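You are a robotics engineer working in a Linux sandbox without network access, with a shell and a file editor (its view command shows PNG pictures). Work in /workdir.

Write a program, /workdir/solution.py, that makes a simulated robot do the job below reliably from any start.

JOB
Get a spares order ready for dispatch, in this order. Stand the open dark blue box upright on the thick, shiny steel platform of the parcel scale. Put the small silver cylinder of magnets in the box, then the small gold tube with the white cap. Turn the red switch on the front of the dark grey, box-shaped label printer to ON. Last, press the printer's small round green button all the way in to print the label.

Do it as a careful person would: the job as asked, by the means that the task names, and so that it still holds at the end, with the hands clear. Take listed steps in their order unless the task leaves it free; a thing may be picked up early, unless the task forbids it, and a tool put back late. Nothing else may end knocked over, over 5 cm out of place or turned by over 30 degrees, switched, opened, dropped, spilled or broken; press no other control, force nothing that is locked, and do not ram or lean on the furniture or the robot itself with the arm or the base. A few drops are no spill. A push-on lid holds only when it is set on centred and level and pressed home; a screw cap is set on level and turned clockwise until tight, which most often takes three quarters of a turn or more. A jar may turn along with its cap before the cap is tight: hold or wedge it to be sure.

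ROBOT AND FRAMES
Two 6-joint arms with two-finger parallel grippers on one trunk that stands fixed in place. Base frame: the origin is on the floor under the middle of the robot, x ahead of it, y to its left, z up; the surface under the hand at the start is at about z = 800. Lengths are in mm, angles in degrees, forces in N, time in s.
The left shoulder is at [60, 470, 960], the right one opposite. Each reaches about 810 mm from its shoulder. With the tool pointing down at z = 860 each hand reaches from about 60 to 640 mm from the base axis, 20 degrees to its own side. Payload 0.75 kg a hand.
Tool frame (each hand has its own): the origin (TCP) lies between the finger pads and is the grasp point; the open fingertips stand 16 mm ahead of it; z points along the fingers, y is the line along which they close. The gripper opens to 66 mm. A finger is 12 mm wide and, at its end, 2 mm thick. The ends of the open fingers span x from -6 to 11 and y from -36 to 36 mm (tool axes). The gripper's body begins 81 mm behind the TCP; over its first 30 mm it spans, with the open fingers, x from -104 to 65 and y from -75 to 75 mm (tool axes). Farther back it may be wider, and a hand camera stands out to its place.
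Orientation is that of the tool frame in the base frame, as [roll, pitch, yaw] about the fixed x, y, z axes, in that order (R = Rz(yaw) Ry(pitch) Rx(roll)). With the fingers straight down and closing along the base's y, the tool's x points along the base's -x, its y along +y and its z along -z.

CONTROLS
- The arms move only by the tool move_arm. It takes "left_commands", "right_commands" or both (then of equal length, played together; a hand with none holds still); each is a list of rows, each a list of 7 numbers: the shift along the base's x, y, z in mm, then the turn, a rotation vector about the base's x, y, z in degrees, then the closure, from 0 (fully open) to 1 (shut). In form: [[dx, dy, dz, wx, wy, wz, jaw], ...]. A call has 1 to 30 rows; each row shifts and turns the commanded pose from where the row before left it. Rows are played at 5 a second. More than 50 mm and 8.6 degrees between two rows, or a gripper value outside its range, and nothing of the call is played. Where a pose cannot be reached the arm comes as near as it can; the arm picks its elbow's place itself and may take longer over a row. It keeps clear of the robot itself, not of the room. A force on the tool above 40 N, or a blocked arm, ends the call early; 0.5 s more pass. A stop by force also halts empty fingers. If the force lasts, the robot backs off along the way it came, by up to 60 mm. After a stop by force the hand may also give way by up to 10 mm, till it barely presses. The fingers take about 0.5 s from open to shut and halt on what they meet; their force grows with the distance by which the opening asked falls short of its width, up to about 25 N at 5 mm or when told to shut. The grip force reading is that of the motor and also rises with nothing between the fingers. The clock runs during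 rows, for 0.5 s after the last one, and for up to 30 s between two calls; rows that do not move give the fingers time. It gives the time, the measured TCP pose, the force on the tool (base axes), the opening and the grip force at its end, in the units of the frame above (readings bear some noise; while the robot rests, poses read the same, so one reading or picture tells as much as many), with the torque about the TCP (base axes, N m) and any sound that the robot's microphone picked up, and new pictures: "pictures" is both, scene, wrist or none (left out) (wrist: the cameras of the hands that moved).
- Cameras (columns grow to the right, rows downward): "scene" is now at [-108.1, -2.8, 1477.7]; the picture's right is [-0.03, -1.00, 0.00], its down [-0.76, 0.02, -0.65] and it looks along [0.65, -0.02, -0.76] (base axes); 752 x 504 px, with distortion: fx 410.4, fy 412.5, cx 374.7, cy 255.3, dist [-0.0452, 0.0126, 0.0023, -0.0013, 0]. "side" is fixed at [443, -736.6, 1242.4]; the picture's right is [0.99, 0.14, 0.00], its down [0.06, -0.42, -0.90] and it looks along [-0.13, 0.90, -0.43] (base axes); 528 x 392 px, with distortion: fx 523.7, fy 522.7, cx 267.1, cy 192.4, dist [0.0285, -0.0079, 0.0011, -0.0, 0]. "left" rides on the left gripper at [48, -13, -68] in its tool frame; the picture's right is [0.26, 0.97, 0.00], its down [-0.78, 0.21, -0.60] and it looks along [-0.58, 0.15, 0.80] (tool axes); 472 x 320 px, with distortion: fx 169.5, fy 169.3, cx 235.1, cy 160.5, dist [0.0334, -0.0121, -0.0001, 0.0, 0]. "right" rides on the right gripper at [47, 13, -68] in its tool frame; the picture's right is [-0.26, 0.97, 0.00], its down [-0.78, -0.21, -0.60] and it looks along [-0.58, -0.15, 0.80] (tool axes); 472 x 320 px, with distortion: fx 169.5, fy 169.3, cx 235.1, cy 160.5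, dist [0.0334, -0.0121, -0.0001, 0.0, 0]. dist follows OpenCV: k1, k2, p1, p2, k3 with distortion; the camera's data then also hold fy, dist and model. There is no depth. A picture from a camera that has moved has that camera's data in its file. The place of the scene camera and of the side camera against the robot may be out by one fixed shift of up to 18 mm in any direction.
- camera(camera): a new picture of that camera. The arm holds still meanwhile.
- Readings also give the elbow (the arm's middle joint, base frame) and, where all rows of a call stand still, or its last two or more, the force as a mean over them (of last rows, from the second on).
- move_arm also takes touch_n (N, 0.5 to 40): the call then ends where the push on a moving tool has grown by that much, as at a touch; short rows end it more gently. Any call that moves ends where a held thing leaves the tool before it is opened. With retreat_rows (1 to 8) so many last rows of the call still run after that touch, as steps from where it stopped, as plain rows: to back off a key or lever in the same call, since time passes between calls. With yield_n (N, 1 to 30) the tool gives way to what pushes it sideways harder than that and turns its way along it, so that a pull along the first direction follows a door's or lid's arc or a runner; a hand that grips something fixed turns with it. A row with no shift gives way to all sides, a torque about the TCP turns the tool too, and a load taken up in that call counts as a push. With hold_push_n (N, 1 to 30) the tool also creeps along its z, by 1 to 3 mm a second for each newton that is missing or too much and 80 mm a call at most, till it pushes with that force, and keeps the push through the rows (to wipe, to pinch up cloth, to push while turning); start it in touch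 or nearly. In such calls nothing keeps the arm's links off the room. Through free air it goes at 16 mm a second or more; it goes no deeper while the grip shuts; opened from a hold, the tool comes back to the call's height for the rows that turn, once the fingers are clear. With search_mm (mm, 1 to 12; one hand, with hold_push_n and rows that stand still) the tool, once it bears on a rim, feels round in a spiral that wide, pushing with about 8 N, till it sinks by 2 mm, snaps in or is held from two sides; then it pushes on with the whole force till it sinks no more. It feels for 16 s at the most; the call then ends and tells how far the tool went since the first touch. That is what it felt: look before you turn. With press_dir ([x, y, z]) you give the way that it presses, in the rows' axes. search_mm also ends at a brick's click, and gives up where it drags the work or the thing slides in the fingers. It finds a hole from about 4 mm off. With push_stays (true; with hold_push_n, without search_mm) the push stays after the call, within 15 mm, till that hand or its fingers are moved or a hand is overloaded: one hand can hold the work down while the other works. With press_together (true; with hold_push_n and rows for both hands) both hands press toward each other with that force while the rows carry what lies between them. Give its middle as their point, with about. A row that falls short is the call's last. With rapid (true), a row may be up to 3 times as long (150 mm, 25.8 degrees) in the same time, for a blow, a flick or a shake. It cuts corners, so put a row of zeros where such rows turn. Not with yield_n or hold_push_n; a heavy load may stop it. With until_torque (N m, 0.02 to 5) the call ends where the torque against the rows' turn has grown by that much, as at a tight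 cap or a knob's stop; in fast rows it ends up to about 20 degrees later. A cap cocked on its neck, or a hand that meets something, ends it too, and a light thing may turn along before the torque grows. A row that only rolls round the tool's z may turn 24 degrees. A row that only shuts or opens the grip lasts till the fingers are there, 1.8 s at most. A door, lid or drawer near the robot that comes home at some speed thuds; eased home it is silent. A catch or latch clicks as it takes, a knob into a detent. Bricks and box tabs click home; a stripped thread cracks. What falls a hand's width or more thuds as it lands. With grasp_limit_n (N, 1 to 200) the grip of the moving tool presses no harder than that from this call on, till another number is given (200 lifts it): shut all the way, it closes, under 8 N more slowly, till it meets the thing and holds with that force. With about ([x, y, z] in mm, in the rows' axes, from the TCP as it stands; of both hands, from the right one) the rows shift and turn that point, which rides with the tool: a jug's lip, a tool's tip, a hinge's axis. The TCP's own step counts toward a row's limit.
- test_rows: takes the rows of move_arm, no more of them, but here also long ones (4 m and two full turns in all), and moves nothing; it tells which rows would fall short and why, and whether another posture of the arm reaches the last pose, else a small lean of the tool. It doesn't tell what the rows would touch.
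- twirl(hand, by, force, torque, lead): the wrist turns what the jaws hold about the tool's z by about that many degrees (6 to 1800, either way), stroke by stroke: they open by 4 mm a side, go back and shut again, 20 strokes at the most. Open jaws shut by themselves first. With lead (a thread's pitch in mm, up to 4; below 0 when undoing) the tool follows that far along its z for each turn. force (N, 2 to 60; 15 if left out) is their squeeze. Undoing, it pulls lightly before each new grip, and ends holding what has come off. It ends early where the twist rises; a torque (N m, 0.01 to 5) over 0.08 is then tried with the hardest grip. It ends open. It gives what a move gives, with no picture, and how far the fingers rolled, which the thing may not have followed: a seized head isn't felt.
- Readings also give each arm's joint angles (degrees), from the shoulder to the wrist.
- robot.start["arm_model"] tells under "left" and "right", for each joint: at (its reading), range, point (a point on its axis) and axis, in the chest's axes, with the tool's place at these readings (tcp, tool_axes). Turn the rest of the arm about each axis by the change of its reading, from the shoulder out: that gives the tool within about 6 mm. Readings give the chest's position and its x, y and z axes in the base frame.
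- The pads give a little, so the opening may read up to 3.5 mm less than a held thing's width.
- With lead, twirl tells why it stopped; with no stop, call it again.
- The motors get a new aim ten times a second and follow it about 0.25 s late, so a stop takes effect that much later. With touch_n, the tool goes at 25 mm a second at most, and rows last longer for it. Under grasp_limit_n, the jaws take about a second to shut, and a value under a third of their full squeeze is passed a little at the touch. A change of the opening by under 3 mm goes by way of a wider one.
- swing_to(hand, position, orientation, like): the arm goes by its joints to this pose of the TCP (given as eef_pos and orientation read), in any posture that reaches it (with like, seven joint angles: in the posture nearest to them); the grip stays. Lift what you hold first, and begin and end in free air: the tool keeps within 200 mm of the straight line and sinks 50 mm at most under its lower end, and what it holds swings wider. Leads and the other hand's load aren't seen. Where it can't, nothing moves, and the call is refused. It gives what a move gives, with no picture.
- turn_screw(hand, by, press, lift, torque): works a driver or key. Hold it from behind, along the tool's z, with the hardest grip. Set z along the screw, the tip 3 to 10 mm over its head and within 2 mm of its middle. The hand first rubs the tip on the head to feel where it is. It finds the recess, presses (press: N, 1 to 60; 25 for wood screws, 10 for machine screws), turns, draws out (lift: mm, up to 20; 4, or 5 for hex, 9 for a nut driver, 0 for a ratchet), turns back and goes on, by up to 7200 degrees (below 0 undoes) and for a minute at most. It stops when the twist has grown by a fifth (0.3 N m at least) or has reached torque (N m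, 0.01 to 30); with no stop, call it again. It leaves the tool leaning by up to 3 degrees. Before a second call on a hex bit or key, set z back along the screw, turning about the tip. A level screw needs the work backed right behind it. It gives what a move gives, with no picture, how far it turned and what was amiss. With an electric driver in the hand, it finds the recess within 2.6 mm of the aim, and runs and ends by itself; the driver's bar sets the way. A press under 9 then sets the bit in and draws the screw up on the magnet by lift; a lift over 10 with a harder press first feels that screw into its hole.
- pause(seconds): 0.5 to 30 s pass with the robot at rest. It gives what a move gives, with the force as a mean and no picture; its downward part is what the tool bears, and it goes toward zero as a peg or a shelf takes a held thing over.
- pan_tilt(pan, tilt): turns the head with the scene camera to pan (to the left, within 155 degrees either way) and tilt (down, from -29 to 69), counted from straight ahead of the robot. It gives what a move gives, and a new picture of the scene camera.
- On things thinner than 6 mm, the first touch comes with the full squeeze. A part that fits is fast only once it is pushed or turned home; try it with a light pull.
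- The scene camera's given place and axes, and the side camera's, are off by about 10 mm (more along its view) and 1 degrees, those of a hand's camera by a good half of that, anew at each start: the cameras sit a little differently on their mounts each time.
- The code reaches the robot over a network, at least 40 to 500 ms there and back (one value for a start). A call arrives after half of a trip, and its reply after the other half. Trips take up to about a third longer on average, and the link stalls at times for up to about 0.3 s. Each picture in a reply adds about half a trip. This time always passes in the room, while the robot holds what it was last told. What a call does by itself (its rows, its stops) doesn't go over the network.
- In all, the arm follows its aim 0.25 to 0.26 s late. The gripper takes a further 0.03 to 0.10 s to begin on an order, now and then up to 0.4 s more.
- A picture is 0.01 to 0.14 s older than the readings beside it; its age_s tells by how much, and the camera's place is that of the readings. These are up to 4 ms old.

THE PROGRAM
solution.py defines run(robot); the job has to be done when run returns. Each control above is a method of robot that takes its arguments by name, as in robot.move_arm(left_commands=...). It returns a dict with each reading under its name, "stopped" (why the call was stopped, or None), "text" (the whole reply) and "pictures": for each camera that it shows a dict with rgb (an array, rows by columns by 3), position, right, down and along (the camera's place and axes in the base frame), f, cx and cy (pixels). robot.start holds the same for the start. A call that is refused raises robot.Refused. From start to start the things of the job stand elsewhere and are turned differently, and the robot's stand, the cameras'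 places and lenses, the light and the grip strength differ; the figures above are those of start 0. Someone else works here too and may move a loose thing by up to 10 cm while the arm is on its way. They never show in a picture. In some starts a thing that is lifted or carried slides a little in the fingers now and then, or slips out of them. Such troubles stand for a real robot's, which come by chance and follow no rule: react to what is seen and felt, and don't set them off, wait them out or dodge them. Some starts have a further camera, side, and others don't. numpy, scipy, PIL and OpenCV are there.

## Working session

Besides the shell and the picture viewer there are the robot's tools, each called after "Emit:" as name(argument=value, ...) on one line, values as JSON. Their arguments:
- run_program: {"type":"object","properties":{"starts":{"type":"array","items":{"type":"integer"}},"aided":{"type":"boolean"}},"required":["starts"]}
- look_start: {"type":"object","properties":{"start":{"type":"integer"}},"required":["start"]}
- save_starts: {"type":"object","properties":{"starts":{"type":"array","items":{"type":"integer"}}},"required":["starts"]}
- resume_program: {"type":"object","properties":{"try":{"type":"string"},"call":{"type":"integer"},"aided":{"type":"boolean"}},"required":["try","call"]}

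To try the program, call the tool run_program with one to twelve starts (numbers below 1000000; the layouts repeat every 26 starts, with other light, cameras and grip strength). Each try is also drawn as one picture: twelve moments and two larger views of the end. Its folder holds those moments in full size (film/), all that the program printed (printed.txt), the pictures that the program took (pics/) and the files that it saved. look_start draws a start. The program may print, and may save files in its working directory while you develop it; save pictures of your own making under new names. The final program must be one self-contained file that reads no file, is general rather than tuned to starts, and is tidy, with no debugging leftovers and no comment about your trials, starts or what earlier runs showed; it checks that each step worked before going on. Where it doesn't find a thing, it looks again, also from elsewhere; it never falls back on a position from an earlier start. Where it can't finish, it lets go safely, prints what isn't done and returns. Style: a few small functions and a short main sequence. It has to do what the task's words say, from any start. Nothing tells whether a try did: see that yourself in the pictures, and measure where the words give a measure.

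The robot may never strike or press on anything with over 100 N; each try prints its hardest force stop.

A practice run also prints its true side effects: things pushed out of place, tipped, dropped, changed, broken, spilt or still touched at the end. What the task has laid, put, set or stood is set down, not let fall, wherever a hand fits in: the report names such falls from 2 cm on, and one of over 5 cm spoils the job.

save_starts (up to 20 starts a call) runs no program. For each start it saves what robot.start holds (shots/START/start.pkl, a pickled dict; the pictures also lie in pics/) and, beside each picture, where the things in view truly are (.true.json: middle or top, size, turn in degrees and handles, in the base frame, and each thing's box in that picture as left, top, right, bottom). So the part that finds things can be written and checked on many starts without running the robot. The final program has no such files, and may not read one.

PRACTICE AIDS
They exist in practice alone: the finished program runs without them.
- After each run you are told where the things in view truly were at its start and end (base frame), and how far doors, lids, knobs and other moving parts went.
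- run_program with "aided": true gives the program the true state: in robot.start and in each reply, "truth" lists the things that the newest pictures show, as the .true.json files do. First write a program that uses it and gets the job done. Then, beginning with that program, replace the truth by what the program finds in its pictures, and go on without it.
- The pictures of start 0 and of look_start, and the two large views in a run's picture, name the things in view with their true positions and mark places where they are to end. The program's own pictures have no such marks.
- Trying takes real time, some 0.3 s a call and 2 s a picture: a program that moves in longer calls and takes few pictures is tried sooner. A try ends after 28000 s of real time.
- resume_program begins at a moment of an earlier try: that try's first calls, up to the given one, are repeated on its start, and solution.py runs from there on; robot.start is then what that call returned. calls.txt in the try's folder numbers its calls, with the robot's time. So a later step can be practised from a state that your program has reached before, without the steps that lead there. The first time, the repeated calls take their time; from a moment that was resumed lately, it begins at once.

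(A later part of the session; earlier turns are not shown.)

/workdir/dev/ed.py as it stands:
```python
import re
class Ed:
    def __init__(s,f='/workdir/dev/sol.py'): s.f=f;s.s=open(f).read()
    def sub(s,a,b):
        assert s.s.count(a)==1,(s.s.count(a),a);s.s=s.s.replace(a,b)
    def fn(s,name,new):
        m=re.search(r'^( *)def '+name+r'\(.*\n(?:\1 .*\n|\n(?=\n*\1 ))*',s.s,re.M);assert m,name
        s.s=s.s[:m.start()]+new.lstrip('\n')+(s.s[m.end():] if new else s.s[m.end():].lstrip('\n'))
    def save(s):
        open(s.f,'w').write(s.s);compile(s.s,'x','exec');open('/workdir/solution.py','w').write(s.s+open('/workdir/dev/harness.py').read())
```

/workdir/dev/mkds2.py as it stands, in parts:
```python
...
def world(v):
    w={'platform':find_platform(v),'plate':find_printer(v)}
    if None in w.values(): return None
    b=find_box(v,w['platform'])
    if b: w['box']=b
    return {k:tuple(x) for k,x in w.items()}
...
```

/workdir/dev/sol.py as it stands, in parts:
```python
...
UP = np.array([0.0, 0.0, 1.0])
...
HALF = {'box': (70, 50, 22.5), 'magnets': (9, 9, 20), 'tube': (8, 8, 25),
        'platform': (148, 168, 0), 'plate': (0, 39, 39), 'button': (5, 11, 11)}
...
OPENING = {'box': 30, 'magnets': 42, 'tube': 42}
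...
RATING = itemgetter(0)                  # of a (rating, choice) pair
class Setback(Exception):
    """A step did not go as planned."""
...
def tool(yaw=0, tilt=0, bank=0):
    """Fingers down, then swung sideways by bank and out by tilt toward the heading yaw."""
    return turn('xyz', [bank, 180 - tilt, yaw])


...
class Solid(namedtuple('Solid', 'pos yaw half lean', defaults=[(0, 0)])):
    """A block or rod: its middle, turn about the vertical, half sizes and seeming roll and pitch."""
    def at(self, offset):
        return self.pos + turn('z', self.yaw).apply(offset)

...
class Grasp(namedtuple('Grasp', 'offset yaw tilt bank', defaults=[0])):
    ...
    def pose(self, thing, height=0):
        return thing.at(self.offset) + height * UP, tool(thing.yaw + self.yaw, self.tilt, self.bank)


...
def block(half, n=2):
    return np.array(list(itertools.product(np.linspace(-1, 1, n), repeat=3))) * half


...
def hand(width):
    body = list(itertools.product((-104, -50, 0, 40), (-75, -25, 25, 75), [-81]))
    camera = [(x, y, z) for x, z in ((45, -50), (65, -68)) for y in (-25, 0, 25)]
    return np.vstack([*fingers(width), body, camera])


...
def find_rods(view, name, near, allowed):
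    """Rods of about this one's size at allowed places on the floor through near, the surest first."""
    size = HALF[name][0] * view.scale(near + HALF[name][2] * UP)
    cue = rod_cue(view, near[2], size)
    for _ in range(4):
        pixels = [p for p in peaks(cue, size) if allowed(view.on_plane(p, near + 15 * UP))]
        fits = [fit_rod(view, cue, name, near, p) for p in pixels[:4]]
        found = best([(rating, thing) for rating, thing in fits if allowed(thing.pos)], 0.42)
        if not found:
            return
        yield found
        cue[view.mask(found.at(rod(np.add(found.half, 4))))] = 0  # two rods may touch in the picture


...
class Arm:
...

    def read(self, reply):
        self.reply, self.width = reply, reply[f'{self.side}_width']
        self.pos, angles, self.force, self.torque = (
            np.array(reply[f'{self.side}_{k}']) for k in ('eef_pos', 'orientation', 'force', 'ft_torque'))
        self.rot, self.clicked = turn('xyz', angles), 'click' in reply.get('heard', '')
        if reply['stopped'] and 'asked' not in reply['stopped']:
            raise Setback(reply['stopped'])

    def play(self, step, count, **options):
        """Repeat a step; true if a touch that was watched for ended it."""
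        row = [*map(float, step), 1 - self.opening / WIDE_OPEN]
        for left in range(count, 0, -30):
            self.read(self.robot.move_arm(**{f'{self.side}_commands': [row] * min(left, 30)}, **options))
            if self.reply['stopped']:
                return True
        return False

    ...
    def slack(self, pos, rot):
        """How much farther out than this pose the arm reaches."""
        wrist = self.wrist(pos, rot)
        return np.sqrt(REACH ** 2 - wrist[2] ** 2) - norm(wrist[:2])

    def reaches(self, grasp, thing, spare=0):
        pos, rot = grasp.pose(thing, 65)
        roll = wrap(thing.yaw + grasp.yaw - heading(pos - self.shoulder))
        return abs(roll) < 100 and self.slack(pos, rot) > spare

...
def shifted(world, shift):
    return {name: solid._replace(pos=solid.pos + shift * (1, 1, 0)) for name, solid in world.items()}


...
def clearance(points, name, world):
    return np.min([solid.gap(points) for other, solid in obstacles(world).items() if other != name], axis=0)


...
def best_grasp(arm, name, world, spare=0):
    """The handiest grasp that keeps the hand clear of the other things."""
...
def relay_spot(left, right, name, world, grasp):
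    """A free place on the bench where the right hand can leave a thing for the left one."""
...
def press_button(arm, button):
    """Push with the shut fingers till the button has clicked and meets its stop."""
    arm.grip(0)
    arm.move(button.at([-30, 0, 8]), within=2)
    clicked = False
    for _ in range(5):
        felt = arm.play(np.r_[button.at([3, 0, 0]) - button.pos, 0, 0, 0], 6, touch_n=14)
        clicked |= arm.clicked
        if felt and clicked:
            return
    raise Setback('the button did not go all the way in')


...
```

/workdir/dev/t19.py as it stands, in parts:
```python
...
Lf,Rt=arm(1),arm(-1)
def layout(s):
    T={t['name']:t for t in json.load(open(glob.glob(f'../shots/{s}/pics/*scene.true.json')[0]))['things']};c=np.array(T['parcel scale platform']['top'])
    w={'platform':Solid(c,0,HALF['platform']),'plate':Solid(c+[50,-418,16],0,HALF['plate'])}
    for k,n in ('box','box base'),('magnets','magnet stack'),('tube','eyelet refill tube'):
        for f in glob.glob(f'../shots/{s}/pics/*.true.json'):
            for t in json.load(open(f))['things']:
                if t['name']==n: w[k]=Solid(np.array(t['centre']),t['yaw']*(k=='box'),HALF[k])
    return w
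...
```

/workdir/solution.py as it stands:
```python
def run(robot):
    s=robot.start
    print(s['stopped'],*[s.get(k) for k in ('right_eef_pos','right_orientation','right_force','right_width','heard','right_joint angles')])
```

```bash
cd /workdir/dev; cat > t43.py <<'E'
from t19 import *
def one(a):
    s,k=a;w=layout(s);rng=np.random.default_rng(s*100+k)
    w['box']=Solid(w['platform'].at([-30,10,23]),90,HALF['box']);name='magnets'
    if 'tube' not in w or name not in w: return None
    sc=shifted(w,np.array([rng.uniform(-20,5),rng.uniform(-12,12),0]))
    gap=lambda p,w:(norm((np.linspace(p,w['box'].pos)-w['tube'].pos)[:,:2],axis=1).min(),norm((p-w['tube'].pos)[:2]),p[0]-w['platform'].pos[0]+290)
    if best_grasp(Lf,name,sc,35): return (s,'L',*gap(w[name].pos,w),0,0)
    d=(w[name].pos-Rt.shoulder)*(1,1,0);w=shifted(w,d/norm(d)*rng.uniform(-5,25))
    g=best_grasp(Rt,name,w);spot=relay_spot(Lf,Rt,name,w,g)
    g2=best_grasp(Lf,name,{**w,name:spot},20)
    return (s,'R',*gap(spot.pos,w),Rt.slack(*g.pose(spot)),g2.tilt if g2 else -1)
if __name__=='__main__':
    R=[r for r in Pool(2).map(one,[(s,k) for s in range(26) for k in range(3)]) if r]
    print('layout: arm pass/dist/edge/slack/tilt')
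    for s in range(26): print(s,' | '.join(r[1]+' %d/%d/%d/%d/%d'%r[2:] for r in R if r[0]==s))
E
python t43.py
```

```text
layout: arm pass/dist/edge/slack/tilt
0 R 6/103/40/45/0 | R 8/105/40/44/0 | R 5/101/40/20/0
1 L 72/116/112/0/0 | L 72/116/112/0/0 | L 72/116/112/0/0
2 R 90/192/80/50/0 | R 86/205/60/54/0 | R 80/216/40/59/0
3 R 83/114/40/24/0 | R 83/113/40/24/0 | R 89/127/40/18/0
4 R 115/152/40/58/0 | R 106/133/40/66/0 | R 108/137/40/64/0
5 R 13/55/40/38/0 | R 15/54/40/41/0 | R 11/57/40/36/0
6 R 6/100/40/79/0 | R 7/98/40/80/0 | R 6/101/40/79/0
7 R 141/212/40/18/0 | R 140/210/40/19/0 | R 139/206/40/22/0
8 R 72/142/60/15/0 | R 70/136/60/16/0 | R 69/132/60/17/0
9 R 93/178/40/18/0 | R 98/165/60/15/0 | R 92/176/40/20/0
10 R 84/168/60/41/0 | R 74/166/40/44/0 | R 78/178/40/74/0
11 R 57/93/40/97/8 | R 58/95/40/97/8 | R 58/96/40/97/8
12 R 73/113/40/12/8 | R 70/107/40/18/8 | R 69/104/40/21/8
13 R 78/107/40/35/0 | R 72/96/40/44/0 | R 72/97/40/43/0
14 R 8/76/40/84/0 | R 11/80/40/83/0 | R 18/92/40/79/0
15 R 44/128/40/63/0 | R 43/126/40/63/0 | R 58/131/60/52/0
16 R 63/104/40/43/0 | R 68/113/40/38/0 | R 69/115/40/37/0
17 R 85/141/60/53/0 | R 89/125/80/25/0 | R 82/133/60/57/0
18 R 60/60/100/9/8 | R 35/35/80/8/0 | R 60/60/100/8/8
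19 R 69/118/80/38/0 | R 76/107/100/1/0 | R 66/112/80/42/0
20 R 103/180/60/58/0 | R 107/191/60/55/0 | R 100/197/40/61/0
21 R 78/118/40/43/0 | R 75/113/40/18/0 | R 74/110/40/20/0
22 R 46/95/40/132/8 | R 49/102/40/126/16 | R 46/95/40/132/8
23 R 20/102/40/39/0 | R 19/100/40/41/0 | R 19/99/40/41/0
24 R 129/190/40/21/0 | R 133/178/60/17/0 | R 132/177/60/18/0
25 L 169/266/46/0/0 | L 169/266/46/0/0 | L 169/266/46/0/0
```

```bash
cd /workdir/dev; python - <<'E'
from ed import *
e=Ed()
e.fn('relay_spot','''
def berth(name, world):
    """How far a thing's way to the scale stays from passing over the tube."""
    way = np.linspace(world[name].pos, world['platform' if name == 'box' else 'box'].pos)
    return world['tube'].gap(way, 2).min() if name != 'tube' and 'tube' in world else np.inf


def relay_spot(left, right, name, world, grasp):
    """A free place, away from the bench's edge, where the right hand can leave a thing for the left one."""
    thing, scale_x, rated = world[name], world['platform'].pos[0], []
    for x, y, spin in itertools.product(range(-250, -60, 20), range(-140, 120, 20), range(-60, 91, 30)):
        spot = Solid(np.array([scale_x + x, y, thing.pos[2]]), thing.yaw + spin, thing.half)
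        pos, rot = grasp.pose(spot)
        body = spot.at(block(spot.half, 7))
        if right.reaches(grasp, spot, -10) and body[:, 0].min() > scale_x - 270:
            room = clearance(np.vstack([body, pos + rot.apply(hand(OPENING[name]))]), name, world).min()
            far = max(0, 40 - left.slack(spot.pos + 70 * UP, tool()))
            risk = max(0, 45 - berth(name, {**world, name: spot})) + 0.3 * abs(x + 180)
            if room > 12:
                rated.append((min(room, 60) - risk - 0.5 * far - 0.05 * abs(spin), spot))
    if not rated:
        raise Setback(f'no room to pass the {name} to the left hand')
    spots = [spot for _, spot in sorted(rated, key=RATING, reverse=True)[:60]]
    return next((spot for spot in spots if best_grasp(left, name, {**world, name: spot}, 35)), spots[0])
''')
e.sub("def read(self, reply):","def read(self, reply, may_stop=False):")
e.sub("if reply['stopped'] and 'asked' not in reply['stopped']:","if reply['stopped'] and not may_stop:")
e.sub('''            self.read(self.robot.move_arm(**{f'{self.side}_commands': [row] * min(left, 30)}, **options))
''','''            rows = {f'{self.side}_commands': [row] * min(left, 30)}
            self.read(self.robot.move_arm(**rows, **options), may_stop='touch_n' in options)
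''')
e.sub('''    for _ in range(5):
        felt = arm.play(np.r_[button.at([3, 0, 0]) - button.pos, 0, 0, 0], 6, touch_n=14)
''','''    for _ in range(4):
        felt = arm.play(np.r_[button.at([3, 0, 0]) - button.pos, 0, 0, 0], 18, touch_n=14)
''')
e.save()
E
python t43.py
```

```text
layout: arm pass/dist/edge/slack/tilt
0 R 49/103/100/32/16 | R 50/105/100/31/16 | R 55/120/100/23/16
1 L 72/116/112/0/0 | L 72/116/112/0/0 | L 72/116/112/0/0
2 R 90/192/80/50/0 | R 87/181/80/27/0 | R 89/188/80/24/0
3 R 95/117/60/15/0 | R 94/116/60/15/0 | R 101/130/60/9/0
4 R 125/155/60/49/0 | R 106/133/40/66/0 | R 108/137/40/64/0
5 R 38/49/40/2/8 | R 41/50/40/5/0 | R 69/131/100/84/-1
6 R 53/98/120/58/16 | R 51/94/120/59/16 | R 53/98/120/58/16
7 R 141/212/40/18/0 | R 140/210/40/19/0 | R 139/206/40/22/0
8 R 72/142/60/15/0 | R 70/136/60/16/0 | R 69/132/60/17/0
9 R 102/176/60/9/0 | R 98/165/60/15/0 | R 101/174/60/10/0
10 R 84/168/60/41/0 | R 82/162/60/43/0 | R 86/174/60/65/0
11 R 96/109/100/69/16 | R 97/111/100/68/16 | R 97/111/100/68/16
12 R 73/113/40/12/8 | R 70/107/40/18/8 | R 69/104/40/21/8
13 R 78/107/40/35/0 | R 98/109/80/24/8 | R 99/110/80/24/8
14 R 68/86/120/65/16 | R 70/91/120/63/16 | R 75/105/120/59/16
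15 R 61/140/60/73/0 | R 77/155/80/82/8 | R 75/147/80/61/8
16 R 63/104/40/43/0 | R 68/113/40/38/0 | R 69/115/40/37/0
17 R 88/123/80/26/0 | R 89/125/80/25/0 | R 93/135/80/49/0
18 R 60/60/100/9/8 | R 58/58/100/14/8 | R 60/60/100/8/8
19 R 73/101/100/11/0 | R 76/107/100/1/0 | R 79/114/100/32/0
20 R 112/180/80/49/0 | R 109/171/80/28/0 | R 111/176/80/27/0
21 R 78/118/40/43/0 | R 75/113/40/18/0 | R 86/113/60/10/0
22 R 74/83/100/82/16 | R 77/89/100/75/16 | R 74/83/100/82/16
23 R 61/105/100/25/16 | R 60/102/100/27/16 | R 60/102/100/28/16
24 R 138/191/60/11/0 | R 133/178/60/17/0 | R 132/177/60/18/0
25 L 169/266/46/0/0 | L 169/266/46/0/0 | L 169/266/46/0/0
```

```bash
cd /workdir/dev; python - <<'E'
from ed import *
e=Ed()
e.sub("reverse=True)[:60]]","reverse=True)[:200]]")
e.sub("- risk - 0.5 * far","- risk - 0.8 * far")
e.save()
s=open('t43.py').read()
s=s.replace("g2=best_grasp(Lf,name,{**w,name:spot},20)","g2=next((m for m in (80,70,60,50,40,35) if best_grasp(Lf,name,{**w,name:spot},m)),-1)").replace("g2.tilt if g2 else -1","g2")
open('t43.py','w').write(s)
E
python t43.py; cat > t44.py <<'E'
from t19 import *
import sol_036 as old
def one(s):
    w=layout(s);name='box'
    if best_grasp(Lf,name,w,55): return
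    g=best_grasp(Rt,name,w);out=[]
    for f in old.relay_spot,relay_spot:
        spot=f(Lf,Rt,name,w,g);pos,rot=g.pose(spot)
        room=clearance(np.vstack([spot.at(block(spot.half,7)),pos+rot.apply(hand(30))]),name,w).min()
        out.append('%s %d room %d spare %d rs %d'%(spot.pos[:2]-[w['platform'].pos[0],0],spot.yaw,room,next((m for m in (100,80,70,60,50,40,35) if best_grasp(Lf,name,{**w,name:spot},m)),-1),Rt.slack(pos,rot)))
    return s,*dict.fromkeys(out)
for r in Pool(2).map(one,range(26)):
    if r: print(*r,sep=' | ')
E
python t44.py; time python t19.py | cut -c1-400
```

```text
layout: arm pass/dist/edge/slack/tilt
0 R 49/103/100/32/40 | R 56/87/120/3/40 | R 48/100/100/7/50
1 L 72/116/112/0/0 | L 72/116/112/0/0 | L 72/116/112/0/0
2 R 90/192/80/50/80 | R 87/181/80/27/80 | R 89/188/80/24/80
3 R 95/117/60/15/80 | R 94/116/60/15/80 | R 89/127/40/18/80
4 R 125/155/60/49/80 | R 106/133/40/66/80 | R 108/137/40/64/80
5 R 38/49/40/2/80 | R 41/50/40/5/80 | R 24/49/40/18/70
6 R 47/65/40/5/80 | R 49/65/40/6/80 | R 47/65/40/5/80
7 R 141/212/40/18/80 | R 140/210/40/19/80 | R 139/206/40/22/80
8 R 72/142/60/15/80 | R 70/136/60/16/80 | R 69/132/60/17/80
9 R 93/178/40/18/80 | R 98/165/60/15/80 | R 92/176/40/20/80
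10 R 84/168/60/41/80 | R 82/162/60/43/80 | R 79/154/60/30/80
11 R 76/77/100/35/60 | R 66/66/100/16/60 | R 66/66/100/16/60
12 R 73/113/40/12/50 | R 70/107/40/18/60 | R 69/104/40/21/60
13 R 78/107/40/35/80 | R 72/96/40/44/80 | R 72/97/40/43/80
14 R 68/86/120/65/40 | R 70/91/120/63/40 | R 62/100/100/69/40
15 R 61/140/60/73/80 | R 61/138/60/74/80 | R 58/131/60/52/80
16 R 63/104/40/43/80 | R 68/113/40/38/80 | R 69/115/40/37/80
17 R 88/123/80/26/80 | R 89/125/80/25/80 | R 93/135/80/49/80
18 R 60/60/100/9/50 | R 58/58/100/14/50 | R 60/60/100/8/50
19 R 73/101/100/11/80 | R 76/107/100/1/80 | R 79/114/100/32/80
20 R 112/180/80/49/80 | R 109/171/80/28/80 | R 111/176/80/27/80
21 R 78/118/40/43/80 | R 75/113/40/18/80 | R 74/110/40/20/80
22 R 74/83/100/82/40 | R 77/89/100/75/35 | R 74/83/100/82/40
23 R 29/119/40/57/60 | R 60/102/100/27/35 | R 60/102/100/28/40
24 R 138/191/60/11/80 | R 133/178/60/17/80 | R 132/177/60/18/80
25 L 169/266/46/0/0 | L 169/266/46/0/0 | L 169/266/46/0/0
5 | [-190. -100.] -7 room 55 spare 50 rs 136
7 | [-210. -100.] -84 room 55 spare 70 rs 155 | [-190.  -80.] 6 room 52 spare 80 rs 29
8 | [-190.    0.] -2 room 26 spare 100 rs 55
11 | [-90. -80.] 90 room 40 spare 35 rs 13 | [-110.  -60.] 90 room 20 spare 40 rs 13
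12 | [-190.  -40.] -12 room 65 spare 70 rs 60
15 | [-190.  -60.] 58 room 21 spare 60 rs 88
16 | [-190.  -80.] -172 room 50 spare 80 rs 112
18 | [-170.  -80.] 197 room 51 spare 40 rs 92 | [-170.  -40.] 227 room 30 spare 50 rs 38
20 | [-210.  -40.] -91 room 50 spare 100 rs 59
21 | [-210.  -20.] 86 room 27 spare 100 rs 88 | [-190.    0.] 116 room 15 spare 100 rs 70
22 | [-190.  -80.] 185 room 45 spare 70 rs 114 | [-190.  -60.] 185 room 34 spare 70 rs 99
Counter({('t', 'L0'): 18, ('m', 'R0L0'): 15, ('b', 'L24'): 6, ('m', 'R0L8'): 5, ('b', 'L32'): 5, ('t', 'L16'): 4, ('t', 'L8'): 4, ('b', 'L16'): 3, ('b', 'L0'): 3, ('b', 'L8'): 2, ('b', 'R0L24'): 2, ('b', 'R0L8'): 2, ('m', 'L8'): 1, ('b', 'R0L32'): 1, ('b', 'R0L0'): 1, ('m', 'L16'): 1, ('m', 'R8L0'): 1, ('m', 'R16L0'): 1, ('b', 'R0L16'): 1, ('m', 'R16L8'): 1, ('m', 'L0'): 1})
702 3
10 2 magnets NOGRASP [531.  -3.] 72 [550. 250.]
19 6 magnets NOGRASP [537. -19.] 116 [550. 300.]
22 5 magnets NOGRASP [ 566. -193.] 0 [550. 200.]
real	0m33.559s
user	1m4.886s
sys	0m0.057s
```

```bash
cd /workdir/dev; python - <<'E'
from ed import *
e=Ed()
e.fn('berth','''
def crossing(spot, world):
    """How far the way from a spot to the box cuts into the room that a slipping load needs round the tube."""
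    way = np.linspace(spot.pos, world['box'].pos)
    return max(0, 45 - world['tube'].gap(way, 2).min()) if 'tube' in world else 0
''')
e.sub("risk = max(0, 45 - berth(name, {**world, name: spot})) + 0.3 * abs(x + 180)","risk = 0.1 * abs(x + 180) + (crossing(spot, world) if name == 'magnets' else 0)")
e.sub("- risk - 0.8 * far","- risk - 0.5 * far")
e.sub("How far the way from a spot to the box cuts into the room that a slipping load needs round the tube.","How nearly the way from a spot to the box leads over the tube; zero if it is well clear.")
e.save()
E
python t43.py | grep -E "^(0|5|6|11|14|15|18|22|23) "; python t44.py | awk -F'|' 'NF>2'; python t19.py | tail -n +2
```

```text
0 R 49/103/100/32/40 | R 50/105/100/31/40 | R 55/120/100/23/35
5 R 38/49/40/2/80 | R 41/50/40/5/80 | R 24/49/40/18/70
6 R 47/65/40/5/80 | R 49/65/40/6/80 | R 47/65/40/5/80
11 R 82/100/80/79/50 | R 70/97/60/88/60 | R 70/97/60/88/60
14 R 50/100/80/103/40 | R 70/91/120/63/40 | R 75/105/120/59/35
15 R 61/140/60/73/80 | R 61/138/60/74/80 | R 58/131/60/52/80
18 R 60/60/100/9/50 | R 58/58/100/14/50 | R 60/60/100/8/50
22 R 57/92/60/121/40 | R 61/100/60/115/35 | R 57/92/60/121/40
23 R 47/130/60/64/40 | R 46/128/60/66/40 | R 46/127/60/66/40
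702 3
10 2 magnets NOGRASP [531.  -3.] 72 [550. 250.]
19 6 magnets NOGRASP [537. -19.] 116 [550. 300.]
22 5 magnets NOGRASP [ 566. -193.] 0 [550. 200.]
```

```bash
cd /workdir/dev; cp sol.py ../solution.py; cp sol.py sol_040.py; python -c "import sol"
```

```text
(no output)
```

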